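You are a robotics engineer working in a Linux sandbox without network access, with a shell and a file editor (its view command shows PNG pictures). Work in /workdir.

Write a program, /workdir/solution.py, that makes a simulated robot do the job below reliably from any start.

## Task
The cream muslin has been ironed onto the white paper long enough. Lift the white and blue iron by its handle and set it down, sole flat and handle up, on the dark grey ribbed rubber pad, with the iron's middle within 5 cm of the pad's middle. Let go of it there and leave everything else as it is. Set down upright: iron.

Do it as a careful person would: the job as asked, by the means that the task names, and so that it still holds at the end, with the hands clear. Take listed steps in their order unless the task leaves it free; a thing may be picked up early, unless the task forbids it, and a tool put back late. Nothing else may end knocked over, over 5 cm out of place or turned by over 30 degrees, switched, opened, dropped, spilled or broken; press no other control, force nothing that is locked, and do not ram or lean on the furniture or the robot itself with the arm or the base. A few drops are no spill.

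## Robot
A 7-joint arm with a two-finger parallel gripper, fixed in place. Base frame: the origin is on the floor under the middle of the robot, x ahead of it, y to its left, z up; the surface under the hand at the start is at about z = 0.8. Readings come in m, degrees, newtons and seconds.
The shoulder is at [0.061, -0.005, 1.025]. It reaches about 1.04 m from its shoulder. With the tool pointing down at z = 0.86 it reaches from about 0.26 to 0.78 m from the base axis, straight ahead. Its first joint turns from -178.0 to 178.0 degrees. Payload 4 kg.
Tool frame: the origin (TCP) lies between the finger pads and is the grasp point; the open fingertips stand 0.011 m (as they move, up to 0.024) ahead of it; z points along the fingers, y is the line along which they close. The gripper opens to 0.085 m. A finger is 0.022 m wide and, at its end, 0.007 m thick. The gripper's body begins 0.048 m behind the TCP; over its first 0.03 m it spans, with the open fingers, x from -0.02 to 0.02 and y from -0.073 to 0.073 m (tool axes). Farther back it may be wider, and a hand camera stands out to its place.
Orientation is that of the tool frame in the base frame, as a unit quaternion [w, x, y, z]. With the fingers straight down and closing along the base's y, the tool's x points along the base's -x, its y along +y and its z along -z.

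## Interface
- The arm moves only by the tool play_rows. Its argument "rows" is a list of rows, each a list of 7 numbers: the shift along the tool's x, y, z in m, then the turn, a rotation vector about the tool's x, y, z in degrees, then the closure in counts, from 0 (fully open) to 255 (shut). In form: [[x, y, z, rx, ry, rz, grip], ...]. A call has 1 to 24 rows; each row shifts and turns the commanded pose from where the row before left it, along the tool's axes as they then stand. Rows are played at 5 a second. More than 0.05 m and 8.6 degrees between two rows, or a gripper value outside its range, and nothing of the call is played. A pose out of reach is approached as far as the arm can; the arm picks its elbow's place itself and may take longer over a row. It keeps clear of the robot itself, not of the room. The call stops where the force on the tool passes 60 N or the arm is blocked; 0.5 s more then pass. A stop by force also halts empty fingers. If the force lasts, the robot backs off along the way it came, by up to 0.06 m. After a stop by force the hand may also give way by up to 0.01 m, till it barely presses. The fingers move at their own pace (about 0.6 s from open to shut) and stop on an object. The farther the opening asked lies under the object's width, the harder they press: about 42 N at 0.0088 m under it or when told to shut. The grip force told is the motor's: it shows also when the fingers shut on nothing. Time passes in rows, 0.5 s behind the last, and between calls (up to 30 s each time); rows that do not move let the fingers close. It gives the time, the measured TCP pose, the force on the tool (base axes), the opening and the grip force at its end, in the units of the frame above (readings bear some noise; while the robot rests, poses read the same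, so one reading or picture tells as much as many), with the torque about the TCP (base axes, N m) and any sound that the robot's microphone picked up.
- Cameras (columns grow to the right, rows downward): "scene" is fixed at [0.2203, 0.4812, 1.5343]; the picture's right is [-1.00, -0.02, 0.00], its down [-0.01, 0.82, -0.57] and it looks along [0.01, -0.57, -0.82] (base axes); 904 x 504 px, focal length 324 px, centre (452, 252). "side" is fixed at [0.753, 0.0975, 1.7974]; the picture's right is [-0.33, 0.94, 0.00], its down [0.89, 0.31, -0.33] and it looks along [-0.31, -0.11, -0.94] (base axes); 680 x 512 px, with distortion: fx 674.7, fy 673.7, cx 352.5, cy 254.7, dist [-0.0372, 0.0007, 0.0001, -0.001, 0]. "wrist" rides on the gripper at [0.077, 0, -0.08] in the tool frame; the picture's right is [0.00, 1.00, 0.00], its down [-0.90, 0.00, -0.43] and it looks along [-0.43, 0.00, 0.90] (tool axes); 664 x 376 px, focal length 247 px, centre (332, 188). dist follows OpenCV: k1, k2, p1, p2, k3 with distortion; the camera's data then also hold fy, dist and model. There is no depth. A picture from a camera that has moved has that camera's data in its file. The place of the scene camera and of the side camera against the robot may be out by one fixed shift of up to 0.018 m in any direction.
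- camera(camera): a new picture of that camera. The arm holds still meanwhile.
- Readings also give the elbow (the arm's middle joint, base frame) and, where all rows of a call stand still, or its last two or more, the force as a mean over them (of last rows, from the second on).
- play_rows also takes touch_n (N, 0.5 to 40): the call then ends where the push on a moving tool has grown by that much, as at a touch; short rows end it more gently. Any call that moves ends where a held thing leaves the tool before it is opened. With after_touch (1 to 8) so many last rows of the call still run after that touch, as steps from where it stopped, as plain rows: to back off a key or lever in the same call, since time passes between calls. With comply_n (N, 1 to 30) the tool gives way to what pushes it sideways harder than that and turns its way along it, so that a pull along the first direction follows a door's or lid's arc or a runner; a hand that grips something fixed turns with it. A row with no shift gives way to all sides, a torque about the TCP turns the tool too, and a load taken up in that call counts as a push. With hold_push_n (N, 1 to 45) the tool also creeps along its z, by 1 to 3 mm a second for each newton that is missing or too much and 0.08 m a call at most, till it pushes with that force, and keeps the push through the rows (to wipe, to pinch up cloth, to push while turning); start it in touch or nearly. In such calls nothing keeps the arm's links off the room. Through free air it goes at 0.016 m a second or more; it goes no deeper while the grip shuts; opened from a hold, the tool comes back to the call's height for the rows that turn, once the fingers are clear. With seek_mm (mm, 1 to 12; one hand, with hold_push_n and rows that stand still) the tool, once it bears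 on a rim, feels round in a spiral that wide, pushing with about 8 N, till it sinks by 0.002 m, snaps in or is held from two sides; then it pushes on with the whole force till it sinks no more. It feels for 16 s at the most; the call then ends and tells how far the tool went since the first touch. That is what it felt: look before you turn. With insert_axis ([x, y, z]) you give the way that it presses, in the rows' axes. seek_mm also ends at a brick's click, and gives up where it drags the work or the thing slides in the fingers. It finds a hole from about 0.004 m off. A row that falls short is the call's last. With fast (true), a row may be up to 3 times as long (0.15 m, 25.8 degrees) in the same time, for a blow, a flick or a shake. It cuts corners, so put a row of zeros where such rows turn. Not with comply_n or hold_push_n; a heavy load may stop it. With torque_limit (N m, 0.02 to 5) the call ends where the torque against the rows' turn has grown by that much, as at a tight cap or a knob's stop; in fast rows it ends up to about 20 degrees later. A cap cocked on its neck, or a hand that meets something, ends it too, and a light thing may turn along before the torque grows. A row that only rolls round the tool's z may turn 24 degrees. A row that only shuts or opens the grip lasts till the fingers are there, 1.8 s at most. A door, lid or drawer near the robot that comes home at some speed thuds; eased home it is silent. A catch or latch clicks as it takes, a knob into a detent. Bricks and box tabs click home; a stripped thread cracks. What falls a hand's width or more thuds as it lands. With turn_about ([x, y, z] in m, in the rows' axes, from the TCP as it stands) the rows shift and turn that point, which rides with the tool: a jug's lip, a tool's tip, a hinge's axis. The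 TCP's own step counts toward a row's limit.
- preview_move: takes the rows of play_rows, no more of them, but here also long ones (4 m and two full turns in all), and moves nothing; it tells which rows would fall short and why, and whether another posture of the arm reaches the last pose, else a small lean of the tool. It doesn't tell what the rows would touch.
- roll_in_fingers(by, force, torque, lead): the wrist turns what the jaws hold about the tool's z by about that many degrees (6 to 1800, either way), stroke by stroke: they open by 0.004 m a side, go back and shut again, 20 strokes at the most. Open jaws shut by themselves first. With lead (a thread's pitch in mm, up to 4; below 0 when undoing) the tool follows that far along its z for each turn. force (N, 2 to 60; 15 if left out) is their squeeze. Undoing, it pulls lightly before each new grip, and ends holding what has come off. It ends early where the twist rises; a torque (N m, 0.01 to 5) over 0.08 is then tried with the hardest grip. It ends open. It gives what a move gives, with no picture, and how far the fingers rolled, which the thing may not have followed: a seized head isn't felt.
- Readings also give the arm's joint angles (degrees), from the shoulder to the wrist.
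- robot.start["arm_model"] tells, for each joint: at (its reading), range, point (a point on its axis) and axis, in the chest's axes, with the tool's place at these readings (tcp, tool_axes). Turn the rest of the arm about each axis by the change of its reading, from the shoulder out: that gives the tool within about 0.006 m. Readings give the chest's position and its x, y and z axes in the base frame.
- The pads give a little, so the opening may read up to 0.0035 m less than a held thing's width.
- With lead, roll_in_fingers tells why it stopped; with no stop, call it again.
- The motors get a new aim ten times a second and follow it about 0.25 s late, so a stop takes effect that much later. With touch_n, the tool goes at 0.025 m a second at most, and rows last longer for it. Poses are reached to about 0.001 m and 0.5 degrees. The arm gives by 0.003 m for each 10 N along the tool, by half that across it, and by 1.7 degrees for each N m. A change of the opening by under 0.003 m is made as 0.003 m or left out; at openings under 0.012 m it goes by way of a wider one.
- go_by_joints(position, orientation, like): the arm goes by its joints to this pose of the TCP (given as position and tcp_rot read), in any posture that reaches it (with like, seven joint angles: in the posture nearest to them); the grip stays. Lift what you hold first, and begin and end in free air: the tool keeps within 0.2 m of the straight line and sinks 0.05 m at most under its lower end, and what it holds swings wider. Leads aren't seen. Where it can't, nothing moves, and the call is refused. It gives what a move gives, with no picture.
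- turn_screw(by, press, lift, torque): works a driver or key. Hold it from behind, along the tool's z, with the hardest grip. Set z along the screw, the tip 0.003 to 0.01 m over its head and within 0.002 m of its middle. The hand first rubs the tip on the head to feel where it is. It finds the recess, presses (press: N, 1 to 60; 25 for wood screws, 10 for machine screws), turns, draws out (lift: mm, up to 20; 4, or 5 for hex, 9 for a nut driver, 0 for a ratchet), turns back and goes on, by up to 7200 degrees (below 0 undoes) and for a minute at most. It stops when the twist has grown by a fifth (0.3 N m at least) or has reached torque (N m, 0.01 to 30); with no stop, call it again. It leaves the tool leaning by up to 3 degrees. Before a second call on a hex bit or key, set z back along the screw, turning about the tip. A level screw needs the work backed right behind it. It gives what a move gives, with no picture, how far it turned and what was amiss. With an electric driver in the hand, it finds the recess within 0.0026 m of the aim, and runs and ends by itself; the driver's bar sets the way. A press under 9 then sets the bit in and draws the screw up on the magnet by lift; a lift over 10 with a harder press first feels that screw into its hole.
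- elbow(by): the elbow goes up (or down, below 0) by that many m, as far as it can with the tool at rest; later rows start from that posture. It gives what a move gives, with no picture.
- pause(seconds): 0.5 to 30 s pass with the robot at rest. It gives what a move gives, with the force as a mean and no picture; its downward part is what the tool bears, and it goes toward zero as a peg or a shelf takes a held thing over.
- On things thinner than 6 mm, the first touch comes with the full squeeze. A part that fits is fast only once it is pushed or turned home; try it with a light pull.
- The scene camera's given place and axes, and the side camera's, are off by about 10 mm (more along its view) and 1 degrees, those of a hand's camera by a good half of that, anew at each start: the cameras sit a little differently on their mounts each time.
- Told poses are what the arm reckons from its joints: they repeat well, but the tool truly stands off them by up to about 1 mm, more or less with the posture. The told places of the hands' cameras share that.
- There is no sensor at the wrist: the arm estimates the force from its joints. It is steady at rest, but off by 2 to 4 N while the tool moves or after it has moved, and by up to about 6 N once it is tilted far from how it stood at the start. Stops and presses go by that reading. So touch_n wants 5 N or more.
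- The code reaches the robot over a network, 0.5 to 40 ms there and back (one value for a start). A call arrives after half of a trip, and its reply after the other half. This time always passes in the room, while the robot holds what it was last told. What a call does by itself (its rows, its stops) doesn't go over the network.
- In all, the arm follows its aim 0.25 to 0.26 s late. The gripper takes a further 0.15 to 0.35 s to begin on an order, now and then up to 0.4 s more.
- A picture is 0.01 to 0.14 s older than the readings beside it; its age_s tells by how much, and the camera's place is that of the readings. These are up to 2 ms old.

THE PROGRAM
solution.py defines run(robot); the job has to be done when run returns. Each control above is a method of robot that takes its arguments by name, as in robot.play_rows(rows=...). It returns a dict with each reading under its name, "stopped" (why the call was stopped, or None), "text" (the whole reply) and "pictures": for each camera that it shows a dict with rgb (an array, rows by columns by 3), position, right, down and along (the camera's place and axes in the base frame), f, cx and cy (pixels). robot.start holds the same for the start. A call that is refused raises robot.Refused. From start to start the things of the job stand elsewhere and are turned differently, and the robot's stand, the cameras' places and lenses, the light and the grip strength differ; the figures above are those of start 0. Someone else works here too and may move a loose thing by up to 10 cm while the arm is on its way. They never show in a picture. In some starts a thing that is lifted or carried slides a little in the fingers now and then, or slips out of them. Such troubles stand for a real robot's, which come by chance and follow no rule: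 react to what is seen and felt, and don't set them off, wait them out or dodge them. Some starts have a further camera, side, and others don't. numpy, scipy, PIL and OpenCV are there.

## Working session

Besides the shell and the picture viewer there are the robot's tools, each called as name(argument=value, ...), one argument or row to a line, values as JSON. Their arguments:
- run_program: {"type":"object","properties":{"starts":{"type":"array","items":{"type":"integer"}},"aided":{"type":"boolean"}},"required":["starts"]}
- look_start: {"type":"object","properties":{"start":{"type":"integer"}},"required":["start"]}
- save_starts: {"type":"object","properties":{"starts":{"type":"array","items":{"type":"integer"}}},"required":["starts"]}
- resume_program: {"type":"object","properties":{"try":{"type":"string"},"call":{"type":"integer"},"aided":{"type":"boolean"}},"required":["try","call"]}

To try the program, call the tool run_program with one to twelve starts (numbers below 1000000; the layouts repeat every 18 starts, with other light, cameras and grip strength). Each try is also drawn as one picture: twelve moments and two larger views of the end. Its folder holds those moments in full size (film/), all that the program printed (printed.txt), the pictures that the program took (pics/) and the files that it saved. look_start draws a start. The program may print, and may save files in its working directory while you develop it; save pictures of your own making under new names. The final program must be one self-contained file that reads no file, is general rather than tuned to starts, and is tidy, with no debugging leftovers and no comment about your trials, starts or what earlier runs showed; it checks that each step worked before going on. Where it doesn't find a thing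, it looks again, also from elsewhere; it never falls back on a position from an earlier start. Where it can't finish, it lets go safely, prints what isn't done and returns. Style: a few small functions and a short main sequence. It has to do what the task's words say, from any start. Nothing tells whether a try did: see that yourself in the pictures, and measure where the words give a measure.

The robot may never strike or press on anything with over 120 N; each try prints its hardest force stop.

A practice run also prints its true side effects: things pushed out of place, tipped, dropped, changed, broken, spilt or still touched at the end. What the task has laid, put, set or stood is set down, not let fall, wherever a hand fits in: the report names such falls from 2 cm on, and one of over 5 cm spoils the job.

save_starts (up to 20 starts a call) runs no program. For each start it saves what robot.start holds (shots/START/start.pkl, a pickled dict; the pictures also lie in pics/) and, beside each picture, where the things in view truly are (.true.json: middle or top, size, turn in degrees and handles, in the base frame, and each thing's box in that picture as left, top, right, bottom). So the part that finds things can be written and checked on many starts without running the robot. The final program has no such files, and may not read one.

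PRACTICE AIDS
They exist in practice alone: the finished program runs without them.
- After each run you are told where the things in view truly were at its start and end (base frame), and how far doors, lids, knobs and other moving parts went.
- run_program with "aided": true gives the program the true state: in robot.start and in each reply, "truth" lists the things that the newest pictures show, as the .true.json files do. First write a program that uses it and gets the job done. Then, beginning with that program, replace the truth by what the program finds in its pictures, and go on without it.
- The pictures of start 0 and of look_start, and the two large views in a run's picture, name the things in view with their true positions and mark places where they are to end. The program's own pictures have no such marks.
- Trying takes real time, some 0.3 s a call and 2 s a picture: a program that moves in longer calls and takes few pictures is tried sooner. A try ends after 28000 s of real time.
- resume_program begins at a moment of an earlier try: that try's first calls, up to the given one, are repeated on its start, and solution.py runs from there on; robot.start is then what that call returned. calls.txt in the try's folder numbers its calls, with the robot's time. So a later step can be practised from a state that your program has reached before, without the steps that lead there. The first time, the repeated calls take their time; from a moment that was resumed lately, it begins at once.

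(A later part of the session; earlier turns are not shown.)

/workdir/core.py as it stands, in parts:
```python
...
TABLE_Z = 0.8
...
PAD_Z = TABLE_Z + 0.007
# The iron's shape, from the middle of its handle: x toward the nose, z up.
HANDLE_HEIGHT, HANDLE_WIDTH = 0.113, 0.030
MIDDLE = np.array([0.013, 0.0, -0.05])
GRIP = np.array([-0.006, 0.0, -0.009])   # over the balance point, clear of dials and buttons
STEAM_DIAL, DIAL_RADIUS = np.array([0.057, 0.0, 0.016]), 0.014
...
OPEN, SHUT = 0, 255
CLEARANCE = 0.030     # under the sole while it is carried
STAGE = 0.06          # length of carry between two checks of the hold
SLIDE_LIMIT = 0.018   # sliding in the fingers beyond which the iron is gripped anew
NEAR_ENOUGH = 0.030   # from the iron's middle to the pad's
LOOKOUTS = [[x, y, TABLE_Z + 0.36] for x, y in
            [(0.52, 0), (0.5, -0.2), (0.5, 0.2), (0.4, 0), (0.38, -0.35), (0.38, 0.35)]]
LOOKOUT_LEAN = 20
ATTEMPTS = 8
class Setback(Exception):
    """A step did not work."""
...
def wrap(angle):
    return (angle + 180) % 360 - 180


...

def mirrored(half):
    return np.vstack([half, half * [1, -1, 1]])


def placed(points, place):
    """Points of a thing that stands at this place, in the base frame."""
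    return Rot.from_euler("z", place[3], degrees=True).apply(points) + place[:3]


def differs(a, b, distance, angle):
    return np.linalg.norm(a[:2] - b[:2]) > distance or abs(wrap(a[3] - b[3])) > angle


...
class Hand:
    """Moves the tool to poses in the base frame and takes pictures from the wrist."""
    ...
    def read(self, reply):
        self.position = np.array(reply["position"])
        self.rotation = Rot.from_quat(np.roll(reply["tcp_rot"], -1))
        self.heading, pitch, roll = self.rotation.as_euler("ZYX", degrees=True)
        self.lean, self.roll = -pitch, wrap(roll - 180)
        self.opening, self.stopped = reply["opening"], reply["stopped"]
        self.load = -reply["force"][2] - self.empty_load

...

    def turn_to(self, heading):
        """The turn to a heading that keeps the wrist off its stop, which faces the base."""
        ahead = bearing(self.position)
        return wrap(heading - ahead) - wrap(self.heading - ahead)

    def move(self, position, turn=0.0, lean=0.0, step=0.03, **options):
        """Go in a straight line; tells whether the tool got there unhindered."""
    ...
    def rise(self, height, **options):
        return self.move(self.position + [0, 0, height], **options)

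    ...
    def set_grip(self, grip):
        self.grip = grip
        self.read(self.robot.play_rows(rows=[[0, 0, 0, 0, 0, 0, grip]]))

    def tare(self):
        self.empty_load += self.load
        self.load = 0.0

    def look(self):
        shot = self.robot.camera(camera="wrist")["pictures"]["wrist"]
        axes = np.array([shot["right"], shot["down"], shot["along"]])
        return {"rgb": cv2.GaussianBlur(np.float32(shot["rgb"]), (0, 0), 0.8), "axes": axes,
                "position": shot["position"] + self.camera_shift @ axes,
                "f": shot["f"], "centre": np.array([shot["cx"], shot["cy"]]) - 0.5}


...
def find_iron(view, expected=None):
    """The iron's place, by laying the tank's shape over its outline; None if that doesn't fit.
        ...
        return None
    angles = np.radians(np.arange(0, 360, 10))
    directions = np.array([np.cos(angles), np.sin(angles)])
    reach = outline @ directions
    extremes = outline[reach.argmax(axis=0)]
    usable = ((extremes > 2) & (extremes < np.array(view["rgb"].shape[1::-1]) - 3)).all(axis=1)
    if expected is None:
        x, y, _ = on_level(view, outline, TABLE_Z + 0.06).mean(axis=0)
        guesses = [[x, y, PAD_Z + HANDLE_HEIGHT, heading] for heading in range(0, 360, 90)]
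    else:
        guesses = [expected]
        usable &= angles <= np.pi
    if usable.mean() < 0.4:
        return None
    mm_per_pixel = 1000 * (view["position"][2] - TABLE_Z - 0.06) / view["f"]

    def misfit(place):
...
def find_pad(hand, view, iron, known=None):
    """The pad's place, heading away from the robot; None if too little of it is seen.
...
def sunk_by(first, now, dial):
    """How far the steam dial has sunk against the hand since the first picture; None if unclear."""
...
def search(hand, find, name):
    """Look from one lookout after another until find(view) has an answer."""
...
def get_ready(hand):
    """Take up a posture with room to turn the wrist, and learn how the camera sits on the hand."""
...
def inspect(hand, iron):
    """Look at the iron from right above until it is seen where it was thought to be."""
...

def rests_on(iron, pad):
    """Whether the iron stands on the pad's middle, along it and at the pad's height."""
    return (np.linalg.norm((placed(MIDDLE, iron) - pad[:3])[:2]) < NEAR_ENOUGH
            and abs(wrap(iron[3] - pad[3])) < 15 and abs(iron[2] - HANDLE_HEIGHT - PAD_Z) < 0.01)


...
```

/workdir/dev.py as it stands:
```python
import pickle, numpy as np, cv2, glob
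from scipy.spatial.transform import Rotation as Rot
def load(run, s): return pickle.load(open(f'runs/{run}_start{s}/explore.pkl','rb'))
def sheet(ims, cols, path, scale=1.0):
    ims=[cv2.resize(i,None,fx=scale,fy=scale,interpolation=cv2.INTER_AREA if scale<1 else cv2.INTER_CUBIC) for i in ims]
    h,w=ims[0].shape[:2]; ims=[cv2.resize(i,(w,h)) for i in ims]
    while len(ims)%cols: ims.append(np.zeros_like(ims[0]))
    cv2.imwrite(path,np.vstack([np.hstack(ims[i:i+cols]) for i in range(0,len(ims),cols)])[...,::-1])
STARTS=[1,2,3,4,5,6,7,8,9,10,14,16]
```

run_program(
  starts=[14,2,10,9],
  aided=true,
)

```text
start 14: the program ran to its end; ended at 50 s after 40 calls; force stops 0; side effects: none; picture: runs/005_start14/film.png
truly, at the start (base frame, m): iron middle [0.607, 0.162, 0.88], turned -102.0 degrees; silicone iron rest top [0.605, -0.275, 0.806], turned -90.0 degrees; spray button middle [0.593, 0.1, 0.943], slid to -0.0 (shut 0.0, open 0.005); steam dial middle [0.597, 0.119, 0.945], turned to 0.0 degrees (shut 0.0, open 120.0); filler flap middle [0.59, 0.088, 0.914], turned to 0.0 degrees (shut 0.0, open 125.0); heat dial middle [0.61, 0.176, 0.885], turned to 0.0 degrees (shut 0.0, open 270.0); grey power button middle [0.627, 0.244, 0.931], slid to -0.0 (shut 0.0, open 0.002); wool pressing mat middle [0.65, 0.154, 0.81], turned -90.0 degrees; cream muslin middle [0.663, 0.161, 0.817], its own corners [[0.554, 0.302, 0.817], [0.561, 0.019, 0.817], [0.77, 0.024, 0.817], [0.765, 0.3, 0.817]], 100% lying open
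truly, at the end (base frame, m): iron middle [0.603, -0.266, 0.87], turned 0.0 degrees; silicone iron rest top [0.605, -0.275, 0.806], turned -90.0 degrees; grey power button middle [0.518, -0.264, 0.92], slid to -0.0 (shut 0.0, open 0.002); steam dial middle [0.647, -0.266, 0.935], turned to 0.0 degrees (shut 0.0, open 120.0); spray button middle [0.667, -0.266, 0.933], slid to -0.0 (shut 0.0, open 0.005); heat dial middle [0.588, -0.266, 0.874], turned to 0.0 degrees (shut 0.0, open 270.0); filler flap middle [0.679, -0.266, 0.903], turned to 0.0 degrees (shut 0.0, open 125.0); wool pressing mat middle [0.65, 0.153, 0.81], turned -90.0 degrees; cream muslin middle [0.663, 0.161, 0.817], its own corners [[0.554, 0.302, 0.817], [0.561, 0.019, 0.817], [0.77, 0.024, 0.817], [0.765, 0.3, 0.817]], 100% lying open; torn freezer paper middle [0.659, 0.182, 0.817], its own corners [[0.534, 0.329, 0.818], [0.528, -0.022, 0.818], [0.794, 0.009, 0.819], [0.779, 0.403, 0.818]], 100% lying open; towel middle [0.66, 0.158, 0.802], its own corners [[0.441, 0.496, 0.802], [0.442, -0.18, 0.802], [0.881, -0.185, 0.802], [0.878, 0.497, 0.802]], 100% lying open
truly, parts that move: spray button slides from 0 (shut) to 5 (open) mm: -0 at the start, -0 to -0 on the way, -0 at the end; steam dial turns from 0 (shut) to 120 (open) degrees: 0 at the start, 0 to 0 on the way, 0 at the end; filler flap turns from 0 (shut) to 125 (open) degrees: 0 at the start, 0 to 0 on the way, 0 at the end; heat dial turns from 0 (shut) to 270 (open) degrees: 0 at the start, 0 to 0 on the way, 0 at the end; grey power button slides from 0 (shut) to 2 (open) mm: -0 at the start, -0 to -0 on the way, -0 at the end; dial turns from 0 (shut) to 355 (open) degrees: 0 at the start, 0 to 0 on the way, 0 at the end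; trigger turns from 0 (shut) to 17 (open) degrees: -0 at the start, -0 to -0 on the way, -0 at the end
The iron stands on the pad.

start 2: the program ran to its end; ended at 48 s after 40 calls; force stops 0; side effects: none; picture: runs/005_start2/film.png
truly, at the start (base frame, m): iron middle [0.607, 0.162, 0.88], turned -103.0 degrees; silicone iron rest top [0.605, -0.275, 0.806], turned -90.0 degrees; steam dial middle [0.597, 0.119, 0.945], turned to 0.0 degrees (shut 0.0, open 120.0); grey power button middle [0.627, 0.244, 0.931], slid to -0.0 (shut 0.0, open 0.002); spray button middle [0.593, 0.1, 0.943], slid to -0.0 (shut 0.0, open 0.005); heat dial middle [0.61, 0.176, 0.885], turned to 0.0 degrees (shut 0.0, open 270.0); filler flap middle [0.59, 0.088, 0.914], turned to 0.0 degrees (shut 0.0, open 125.0); torn freezer paper middle [0.659, 0.182, 0.817], its own corners [[0.533, 0.329, 0.818], [0.528, -0.022, 0.818], [0.793, 0.009, 0.818], [0.779, 0.403, 0.818]], 100% lying open; cream muslin middle [0.663, 0.161, 0.817], its own corners [[0.554, 0.302, 0.817], [0.561, 0.019, 0.817], [0.77, 0.024, 0.817], [0.765, 0.3, 0.817]], 100% lying open; wool pressing mat middle [0.65, 0.153, 0.81], turned -90.0 degrees; towel middle [0.66, 0.158, 0.802], its own corners [[0.439, 0.498, 0.802], [0.442, -0.18, 0.802], [0.881, -0.185, 0.802], [0.878, 0.497, 0.802]], 100% lying open
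truly, at the end (base frame, m): iron middle [0.603, -0.266, 0.87], turned -1.0 degrees; silicone iron rest top [0.605, -0.275, 0.806], turned -90.0 degrees; grey power button middle [0.518, -0.263, 0.92], slid to -0.0 (shut 0.0, open 0.002); steam dial middle [0.647, -0.267, 0.935], turned to 0.0 degrees (shut 0.0, open 120.0); spray button middle [0.667, -0.267, 0.933], slid to -0.0 (shut 0.0, open 0.005); heat dial middle [0.588, -0.266, 0.874], turned to 0.0 degrees (shut 0.0, open 270.0); wool pressing mat middle [0.65, 0.153, 0.81], turned -90.0 degrees; cream muslin middle [0.663, 0.161, 0.817], its own corners [[0.554, 0.302, 0.817], [0.561, 0.018, 0.817], [0.77, 0.024, 0.817], [0.765, 0.3, 0.817]], 100% lying open; filler flap middle [0.679, -0.267, 0.903], turned to 0.0 degrees (shut 0.0, open 125.0); torn freezer paper middle [0.659, 0.181, 0.817], its own corners [[0.533, 0.329, 0.818], [0.528, -0.022, 0.818], [0.793, 0.009, 0.819], [0.779, 0.403, 0.818]], 100% lying open; towel middle [0.66, 0.158, 0.802], its own corners [[0.441, 0.497, 0.802], [0.442, -0.18, 0.802], [0.881, -0.185, 0.802], [0.878, 0.497, 0.802]], 100% lying open
truly, parts that move: steam dial turns from 0 (shut) to 120 (open) degrees: 0 at the start, 0 to 0 on the way, 0 at the end; grey power button slides from 0 (shut) to 2 (open) mm: -0 at the start, -0 to -0 on the way, -0 at the end; spray button slides from 0 (shut) to 5 (open) mm: -0 at the start, -0 to -0 on the way, -0 at the end; heat dial turns from 0 (shut) to 270 (open) degrees: 0 at the start, 0 to 0 on the way, 0 at the end; filler flap turns from 0 (shut) to 125 (open) degrees: 0 at the start, 0 to 0 on the way, 0 at the end; dial turns from 0 (shut) to 355 (open) degrees: 0 at the start, 0 to 0 on the way, 0 at the end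; trigger turns from 0 (shut) to 17 (open) degrees: -0 at the start, -0 to -0 on the way, -0 at the end
The iron stands on the pad.

start 10: the program ran to its end; ended at 48 s after 40 calls; force stops 0; side effects: none; picture: runs/005_start10/film.png
truly, at the start (base frame, m): iron middle [0.607, 0.162, 0.88], turned -103.0 degrees; silicone iron rest top [0.605, -0.275, 0.806], turned -90.0 degrees; steam dial middle [0.597, 0.119, 0.945], turned to 0.0 degrees (shut 0.0, open 120.0); spray button middle [0.593, 0.1, 0.943], slid to -0.0 (shut 0.0, open 0.005); grey power button middle [0.627, 0.244, 0.931], slid to -0.0 (shut 0.0, open 0.002); filler flap middle [0.59, 0.088, 0.914], turned to 0.0 degrees (shut 0.0, open 125.0); heat dial middle [0.61, 0.176, 0.885], turned to 0.0 degrees (shut 0.0, open 270.0)
truly, at the end (base frame, m): iron middle [0.607, -0.274, 0.87], turned 0.0 degrees; silicone iron rest top [0.605, -0.275, 0.806], turned -90.0 degrees; grey power button middle [0.523, -0.271, 0.92], slid to -0.0 (shut 0.0, open 0.002); steam dial middle [0.652, -0.274, 0.935], turned to 0.0 degrees (shut 0.0, open 120.0); spray button middle [0.671, -0.274, 0.933], slid to -0.0 (shut 0.0, open 0.005); heat dial middle [0.593, -0.274, 0.874], turned to 0.0 degrees (shut 0.0, open 270.0); wool pressing mat middle [0.65, 0.153, 0.81], turned -90.0 degrees; cream muslin middle [0.663, 0.161, 0.817], its own corners [[0.554, 0.302, 0.817], [0.561, 0.018, 0.817], [0.77, 0.024, 0.817], [0.765, 0.3, 0.817]], 100% lying open; filler flap middle [0.683, -0.274, 0.903], turned to 0.0 degrees (shut 0.0, open 125.0); torn freezer paper middle [0.659, 0.182, 0.817], its own corners [[0.533, 0.329, 0.818], [0.528, -0.022, 0.818], [0.793, 0.009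, 0.819], [0.779, 0.403, 0.818]], 100% lying open; towel middle [0.66, 0.158, 0.802], its own corners [[0.441, 0.496, 0.802], [0.442, -0.18, 0.802], [0.881, -0.185, 0.802], [0.878, 0.497, 0.802]], 100% lying open
truly, parts that move: steam dial turns from 0 (shut) to 120 (open) degrees: 0 at the start, 0 to 0 on the way, 0 at the end; spray button slides from 0 (shut) to 5 (open) mm: -0 at the start, -0 to -0 on the way, -0 at the end; grey power button slides from 0 (shut) to 2 (open) mm: -0 at the start, -0 to -0 on the way, -0 at the end; filler flap turns from 0 (shut) to 125 (open) degrees: 0 at the start, 0 to 0 on the way, 0 at the end; heat dial turns from 0 (shut) to 270 (open) degrees: 0 at the start, 0 to 0 on the way, 0 at the end; dial turns from 0 (shut) to 355 (open) degrees: 0 at the start, 0 to 0 on the way, 0 at the end; trigger turns from 0 (shut) to 17 (open) degrees: -0 at the start, -0 to -0 on the way, -0 at the end
The iron stands on the pad.

start 9: the program ran to its end; ended at 49 s after 39 calls; force stops 0; side effects: none; picture: runs/005_start9/film.png
truly, at the start (base frame, m): iron middle [0.607, 0.112, 0.88], turned -103.0 degrees; silicone iron rest top [0.605, -0.325, 0.806], turned -90.0 degrees; spray button middle [0.593, 0.05, 0.943], slid to -0.0 (shut 0.0, open 0.005); steam dial middle [0.597, 0.069, 0.945], turned to 0.0 degrees (shut 0.0, open 120.0); filler flap middle [0.59, 0.038, 0.914], turned to 0.0 degrees (shut 0.0, open 125.0); heat dial middle [0.61, 0.126, 0.885], turned to 0.0 degrees (shut 0.0, open 270.0); grey power button middle [0.627, 0.194, 0.931], slid to -0.0 (shut 0.0, open 0.002); wool pressing mat middle [0.65, 0.103, 0.81], turned -90.0 degrees; cream muslin middle [0.663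, 0.111, 0.817], its own corners [[0.554, 0.252, 0.817], [0.561, -0.031, 0.817], [0.77, -0.026, 0.817], [0.765, 0.25, 0.817]], 100% lying open; torn freezer paper middle [0.659, 0.132, 0.817], its own corners [[0.533, 0.279, 0.818], [0.528, -0.072, 0.818], [0.793, -0.041, 0.818], [0.779, 0.353, 0.818]], 100% lying open; towel middle [0.66, 0.108, 0.802], its own corners [[0.439, 0.448, 0.802], [0.442, -0.23, 0.802], [0.881, -0.235, 0.802], [0.878, 0.447, 0.802]], 100% lying open
truly, at the end (base frame, m): iron middle [0.605, -0.325, 0.87], turned 0.0 degrees; silicone iron rest top [0.605, -0.325, 0.806], turned -90.0 degrees; wool pressing mat middle [0.65, 0.103, 0.81], turned -90.0 degrees; cream muslin middle [0.663, 0.111, 0.817], its own corners [[0.554, 0.252, 0.817], [0.561, -0.031, 0.817], [0.77, -0.026, 0.817], [0.765, 0.25, 0.817]], 100% lying open; torn freezer paper middle [0.659, 0.132, 0.817], its own corners [[0.534, 0.279, 0.818], [0.528, -0.072, 0.818], [0.793, -0.041, 0.819], [0.779, 0.353, 0.818]], 100% lying open; towel middle [0.66, 0.108, 0.802], its own corners [[0.441, 0.446, 0.802], [0.442, -0.23, 0.802], [0.881, -0.235, 0.802], [0.878, 0.447, 0.802]], 100% lying open; grey power button middle [0.521, -0.323, 0.92], slid to -0.0 (shut 0.0, open 0.002); steam dial middle [0.65, -0.325, 0.935], turned to 0.0 degrees (shut 0.0, open 120.0); spray button middle [0.669, -0.325, 0.933], slid to -0.0 (shut 0.0, open 0.005); iron cord middle [0.514, 0.254, 0.82]; heat dial middle [0.591, -0.325, 0.874], turned to 0.0 degrees (shut 0.0, open 270.0); filler flap middle [0.681, -0.325, 0.903], turned to 0.0 degrees (shut 0.0, open 125.0)
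truly, parts that move: spray button slides from 0 (shut) to 5 (open) mm: -0 at the start, -0 to -0 on the way, -0 at the end; steam dial turns from 0 (shut) to 120 (open) degrees: 0 at the start, 0 to 0 on the way, 0 at the end; filler flap turns from 0 (shut) to 125 (open) degrees: 0 at the start, 0 to 0 on the way, 0 at the end; heat dial turns from 0 (shut) to 270 (open) degrees: 0 at the start, 0 to 0 on the way, 0 at the end; grey power button slides from 0 (shut) to 2 (open) mm: -0 at the start, -0 to -0 on the way, -0 at the end; dial turns from 0 (shut) to 355 (open) degrees: 0 at the start, 0 to 0 on the way, 0 at the end; trigger turns from 0 (shut) to 17 (open) degrees: -0 at the start, -0 to -0 on the way, -0 at the end
The iron stands on the pad.
```

```bash
cd /workdir && python3 show.py 005; python3 show.py d 005 14
```

```text
2 t 47.8 grip 21 in [10. -0. -9.] -> [10. -1. -9.] sunk [0, 3, 3, 3, 3, 3, 3, 3, 3] tilt 4 pitch -4 rel tilt 0 Fz 2.4 end [-2.  9.] -1.0 0 padmoved False
9 t 48.5 grip 42 in [ 6.  1. -8.] -> [ 5.  1. -8.] sunk [0, 0, 0, 0, 0, 0, 0, 0, 0] tilt 1 pitch 0 rel tilt 0 Fz -0.1 end [0. 0.] 0.0 0 padmoved False
10 t 48.3 grip 20 in [  5.   0. -10.] -> [  5.  -0. -10.] sunk [0, 0, 0, 0, 0, 0, 0, 0, 0] tilt 0 pitch 0 rel tilt 0 Fz 2.2 end [2. 1.] 0.0 0 padmoved False
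14 t 49.6 grip 43 in [ 5.  0. -7.] -> [ 6. -1.  4.] sunk [7, 7, 12, 12, 11, 12, 12, 11, 12] tilt 2 pitch -1 rel tilt 1 Fz -1.5 end [-2.  9.] 0.0 0 padmoved False
0 0.0 [ 363.  100. 1146.] Fz 0.0 op 0.0853  | iron [0.607, 0.162, 0.88] -102.0 tilt 0 foot 0.817 [-247.   75.  216.]
1 1.3 [ 363.  100. 1146.] Fz 0.1 op 0.0853  | iron [0.607, 0.162, 0.88] -102.0 tilt 0 foot 0.817 [-247.   75.  216.]
2 9.0 [ 521.    0. 1160.] Fz -0.7 op 0.0853  | iron [0.607, 0.162, 0.88] -102.0 tilt 0 foot 0.817 [   5. -175.  247.]
    3 cam [('camera_error', [-8.0, 1.0, -26.0])]
    4 cam [('find_iron', [610.0, 176.0, 934.0, -103.0]), ('find_pad', [603.0, -269.0, 807.0, 0.0])]
    5 cam [('find_iron', [610.0, 176.0, 934.0, -103.0])]
6 14.1 [ 602.  142. 1033.] Fz -3.4 op 0.0853  | iron [0.607, 0.162, 0.88] -102.0 tilt 0 foot 0.817 [-52.  -1.  95.]
    7 cam [('find_iron', [614.0, 174.0, 932.0, -103.0])]
8 15.3 [615. 181. 979.] Fz -1.3 op 0.0853  | iron [0.607, 0.162, 0.88] -102.0 tilt 0 foot 0.817 [ 7.  3. 49.]
    9 cam [('find_iron', [613.0, 175.0, 932.0, -103.0])]
10 18.3 [616. 179. 922.] Fz -0.7 op 0.0853  | iron [0.607, 0.162, 0.88] -102.0 tilt 0 foot 0.817 [ 5.  4. -8.]
    11 cam [('find_iron', [613.0, 170.0, 932.0, -103.0])]
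12 20.7 [616. 180. 923.] Fz 1.1 op 0.0291  | iron [0.611, 0.161, 0.88] -103.0 tilt 0 foot 0.817 [ 5.  0. -7.]
    13 cam []
14 21.7 [616. 179. 952.] Fz -11.7 op 0.0291  | iron [0.612, 0.161, 0.902] -103.0 tilt 2 foot 0.835 [5. 0. 0.]
    15 cam [('sunk_by', 7.0), ('find_pad', None)]
16 23.4 [615. 120. 961.] Fz -9.1 op 0.0291  | iron [0.62, 0.102, 0.911] -77.0 tilt 1 foot 0.846 [6. 0. 0.]
    17 cam [('sunk_by', 7.0), ('find_pad', None)]
18 25.1 [612.  60. 960.] Fz -13.0 op 0.0296  | iron [0.625, 0.047, 0.906] -51.0 tilt 2 foot 0.838 [ 6. -0.  4.]
    19 cam [('sunk_by', 12.0), ('find_pad', None)]
20 27.8 [609.  -0. 966.] Fz -11.9 op 0.0296  | iron [0.627, -0.006, 0.912] -25.0 tilt 2 foot 0.844 [ 6. -0.  3.]
    21 cam [('sunk_by', 12.0), ('find_pad', [603.0, -269.0, 807.0, 0.0])]
22 29.6 [604. -60. 965.] Fz -12.0 op 0.0296  | iron [0.622, -0.058, 0.912] 1.0 tilt 2 foot 0.844 [ 6. -1.  3.]
    23 cam [('sunk_by', 11.0), ('find_pad', [603.0, -269.0, 807.0, 0.0])]
24 31.1 [ 598. -119.  964.] Fz -12.0 op 0.0296  | iron [0.617, -0.118, 0.911] 1.0 tilt 2 foot 0.843 [ 6. -0.  3.]
    25 cam [('sunk_by', 12.0), ('find_pad', [603.0, -269.0, 807.0, 0.0])]
26 32.7 [ 593. -179.  965.] Fz -11.9 op 0.0296  | iron [0.612, -0.177, 0.911] 1.0 tilt 2 foot 0.844 [ 6. -0.  4.]
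    27 cam [('sunk_by', 12.0), ('find_pad', [603.0, -269.0, 807.0, 0.0])]
28 34.2 [ 588. -239.  965.] Fz -12.3 op 0.0296  | iron [0.606, -0.237, 0.911] 1.0 tilt 2 foot 0.843 [ 6. -1.  3.]
    29 cam [('sunk_by', 11.0), ('find_pad', None)]
30 35.4 [ 583. -270.  965.] Fz -11.3 op 0.0296  | iron [0.602, -0.268, 0.911] 0.0 tilt 2 foot 0.843 [ 6. -1.  4.]
    31 cam [('sunk_by', 12.0), ('find_pad', None)]
32 38.8 [ 584. -269.  925.] Fz -9.5 op 0.0296 stopped in row 13: the force on the tool changed by as much  | iron [0.603, -0.268, 0.872] 1.0 tilt 2 foot 0.806 [6. 0. 3.]
33 39.5 [ 584. -269.  925.] Fz -5.4 op 0.0296  | iron [0.603, -0.268, 0.872] 1.0 tilt 2 foot 0.806 [ 6. -0.  3.]
34 40.2 [ 583. -269.  925.] Fz -2.8 op 0.0296  | iron [0.603, -0.268, 0.871] 1.0 tilt 1 foot 0.806 [6. 0. 4.]
35 41.0 [ 583. -268.  925.] Fz -1.5 op 0.0296  | iron [0.603, -0.267, 0.871] 1.0 tilt 1 foot 0.806 [ 6. -1.  4.]
36 44.3 [ 583. -269.  924.] Fz -0.4 op 0.0853  | iron [0.603, -0.266, 0.87] 0.0 tilt 0 foot 0.807 [ 6. -3.  4.]
37 45.8 [ 584. -269. 1004.] Fz 0.5 op 0.0853  | iron [0.603, -0.266, 0.87] 0.0 tilt 0 foot 0.807 [ 5. -4. 84.]
38 46.7 [ 625. -270. 1020.] Fz -0.3 op 0.0853  | iron [0.603, -0.266, 0.87] 0.0 tilt 0 foot 0.807 [-52.  -3.  93.]
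    39 cam [('find_iron', [590.0, -264.0, 922.0, -1.0]), ('find_pad', [603.0, -269.0, 807.0, 0.0])]
40 49.6 [ 518.    0. 1158.] Fz -0.5 op 0.0853  | iron [0.603, -0.266, 0.87] 0.0 tilt 0 foot 0.807 [-16. 266. 248.]
```

View /workdir/runs/005_start14/film.png

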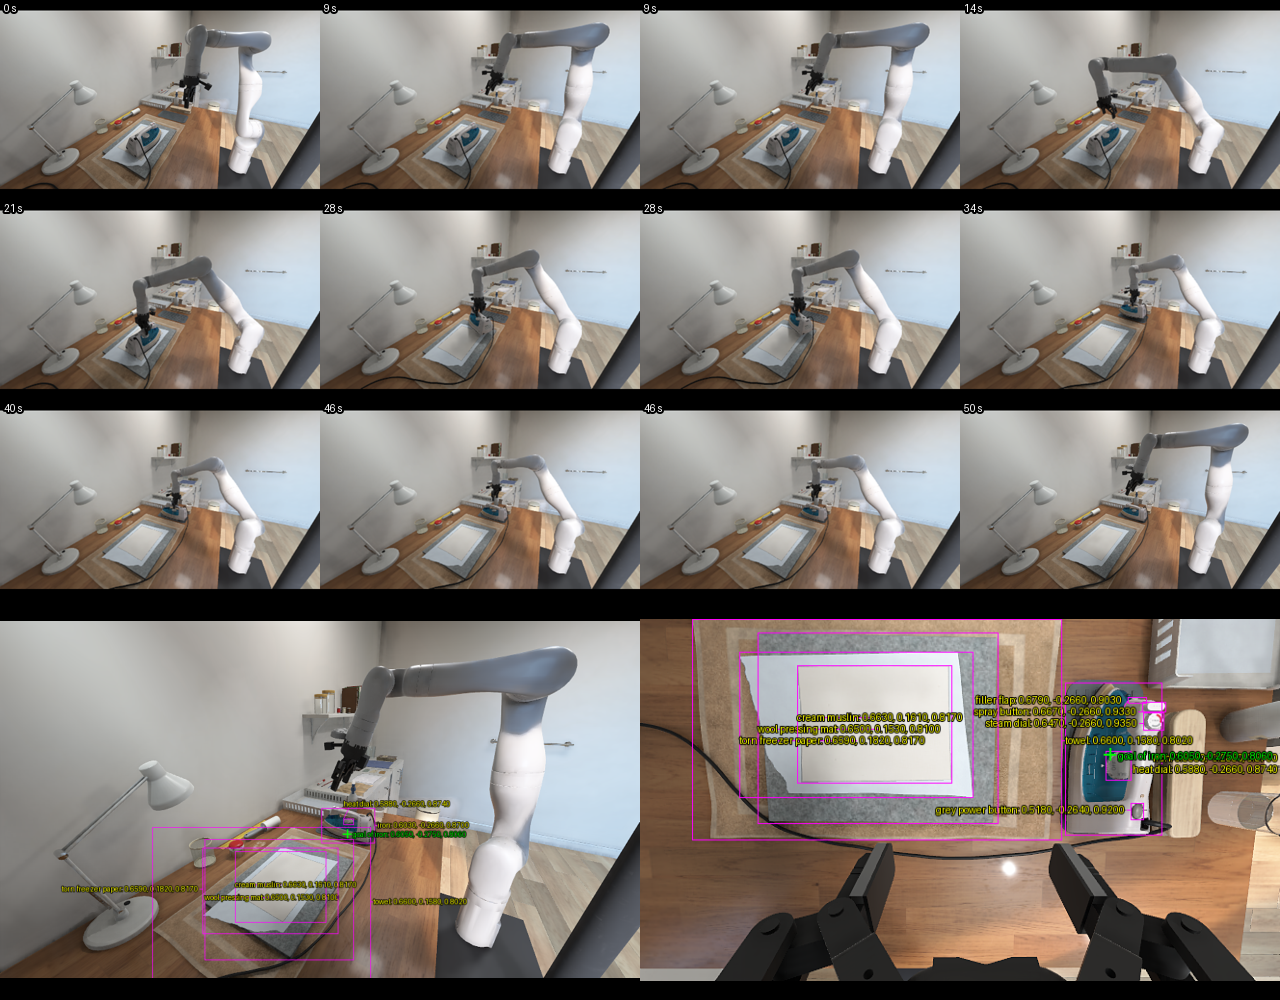

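```bash
cd /workdir && python3 - <<'E'
s=open('core.py').read()
head=s[:s.index("def rests_on(iron, pad):")]
tail='''def offset(iron, pad):
    """The level way from the iron's middle to the pad's."""
    return (pad[:3] - placed(MIDDLE, iron))[:2]


def rests_on_pad(hand, view, iron, pad):
    """Whether the iron is seen on the pad's middle, along it and at its height; and the pad."""
    if np.linalg.norm(offset(iron, pad)) > 0.15:
        return False, pad
    seen = find_pad(hand, view, iron, pad)
    if seen is None:
        seen = search(hand, lambda other: find_pad(hand, other, iron, pad), "the pad")
    centred = np.linalg.norm(offset(iron, seen)) < NEAR_ENOUGH
    along = abs(wrap(iron[3] - seen[3])) < 15
    return centred and along and abs(iron[2] - HANDLE_Z) < 0.01, seen


def holds_handle(hand):
    return hand.grip == SHUT and abs(hand.opening - HANDLE_WIDTH) < 0.008


def take(hand, iron):
    """Lower the open fingers round the handle, making sure the iron stays put, and shut them."""
    for height, options in ((0.055, {}), (0.0, {"step": 0.005, "touch_n": TOUCH})):
        target = placed(GRIP + [0, 0, height], iron)
        if not hand.move(target, hand.turn_to(iron[3]), **options):
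            raise Setback("the fingers did not get to the handle")
        seen = find_iron(hand.look(), iron)
        if seen is None or differs(seen, iron, 0.012, 6):
            raise Setback("the iron is not where it was seen")
    hand.tare()
    hand.set_grip(SHUT)
    if not holds_handle(hand):
        raise Setback("the fingers did not shut on the handle")


def carry_to(hand, spot, level, turn=0.0):
    """One stage of the carry, at whose end the iron has to hang in the fingers."""
    unhindered = hand.move(np.r_[spot, level], turn, step=0.02)
    if not holds_handle(hand) or hand.load < LEAST_LOAD:
        raise Setback("the iron does not hang in the fingers")
    if not unhindered:
        raise Setback("the carry was hindered")


def carry(hand, iron, pad):
    """Lift the iron and carry it low to above the pad; returns the pad's place as last seen."""
    first, dial, sunk = hand.look(), placed(STEAM_DIAL, iron), 0.0
    level = max(iron[2], HANDLE_Z) + GRIP[2] + CLEARANCE
    carry_to(hand, hand.position[:2], level)
    for _ in range(30):
        view = hand.look()
        sunk = latest(sunk_by(first, view, dial), sunk)
        held = hand.place(-GRIP - [0, 0, sunk])
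        pad = latest(find_pad(hand, view, held, pad), pad)
        way, askew = offset(held, pad), hand.turn_to(pad[3])
        distance = np.linalg.norm(way)
        if distance < 0.008 and abs(askew) < 3:
            return pad
        if sunk > SLIDE_LIMIT and distance > STAGE:
            raise Setback("the iron slides in the fingers and needs a new grip")
        # The iron is turned along the pad before it comes near the things around the pad.
        turn = np.clip(askew, -STAGE_TURN, STAGE_TURN)
        room = distance if abs(askew - turn) < 20 else max(distance - 0.2, 0.0)
        spot = hand.position[:2] + way * min(STAGE, room) / max(distance, 1e-6)
        carry_to(hand, spot, level + max(sunk, 0.0), turn)
    raise Setback("the iron did not get to the pad")


def set_down(hand):
    """Lower the iron until it touches, then ease on until the hand bears none of its weight."""
    lowest = TABLE_Z + HANDLE_HEIGHT + GRIP[2] - 0.004
    if hand.load > LEAST_LOAD:
        hand.rise(lowest - hand.position[2], step=0.004, touch_n=TOUCH)
    for _ in range(20):
        if hand.load < 1.5 or hand.position[2] < lowest:
            return
        hand.rise(-0.002)


def let_go(hand):
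    """Set down what is held, open the fingers and draw them straight up, clear of the iron."""
    if hand.grip == SHUT:
        if hand.opening > 0.01:
            set_down(hand)
        hand.set_grip(OPEN)
    if hand.position[2] < TABLE_Z + 0.2:
        hand.rise(TABLE_Z + 0.21 - hand.position[2], step=0.02)


def move_iron_to_pad(hand):
    get_ready(hand)
    pad = search(hand, lambda view: find_pad(hand, view, find_iron(view)), "the pad")
    iron = search(hand, find_iron, "the iron")
    for _ in range(ATTEMPTS):
        iron, view = inspect(hand, iron)
        done, pad = rests_on_pad(hand, view, iron, pad)
        if done:
            return
        try:
            take(hand, iron)
            pad = carry(hand, iron, pad)
        except Setback as setback:
            print(f"Starting over: {setback}.")
        let_go(hand)
        iron = np.r_[hand.place(-GRIP)[:2], HANDLE_Z, hand.heading]
    raise Setback("no attempt left it there")


def run(robot):
    hand = Hand(robot)
    try:
        move_iron_to_pad(hand)
        print("The iron stands on the pad.")
    except (Setback, robot.Refused) as trouble:
        let_go(hand)
        print(f"Not done: the iron is not known to stand on the pad, as {trouble}.")
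    hand.move(LOOKOUTS[0], hand.turn_to(0), LOOKOUT_LEAN)
'''
s=head+tail
s=s.replace('''HANDLE_HEIGHT, HANDLE_WIDTH = 0.113, 0.030
''','''HANDLE_HEIGHT, HANDLE_WIDTH = 0.113, 0.030
HANDLE_Z = PAD_Z + HANDLE_HEIGHT         # with the iron on the pad
''')
s=s.replace("[[x, y, PAD_Z + HANDLE_HEIGHT, heading]","[[x, y, HANDLE_Z, heading]")
s=s.replace('''STAGE = 0.06          # length of carry between two checks of the hold
''','''STAGE = 0.06          # length of carry between two checks of the hold
STAGE_TURN = 26       # turn between two such checks
TOUCH = 7             # newtons that end a careful move
LEAST_LOAD = 4        # newtons that the hand bears at least while the iron hangs in it
''')
s=s.replace('''def mirrored(half):''','''def latest(new, old):
    return old if new is None else new


def mirrored(half):''')
s=s.replace('''    def turn_to(self, heading):''','''    def place(self, offset):
        """The place of a thing that heads like the hand, at this offset from the fingers."""
        return np.r_[placed(offset, np.r_[self.position, self.heading]), self.heading]

    def turn_to(self, heading):''')
open('core.py','w').write(s)
E
awk 'length>100{print FILENAME": "FNR": "length}' core.py; python3 -c "import core"; cat core.py devwrap.py > solution.py
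```

```text
(no output)
```

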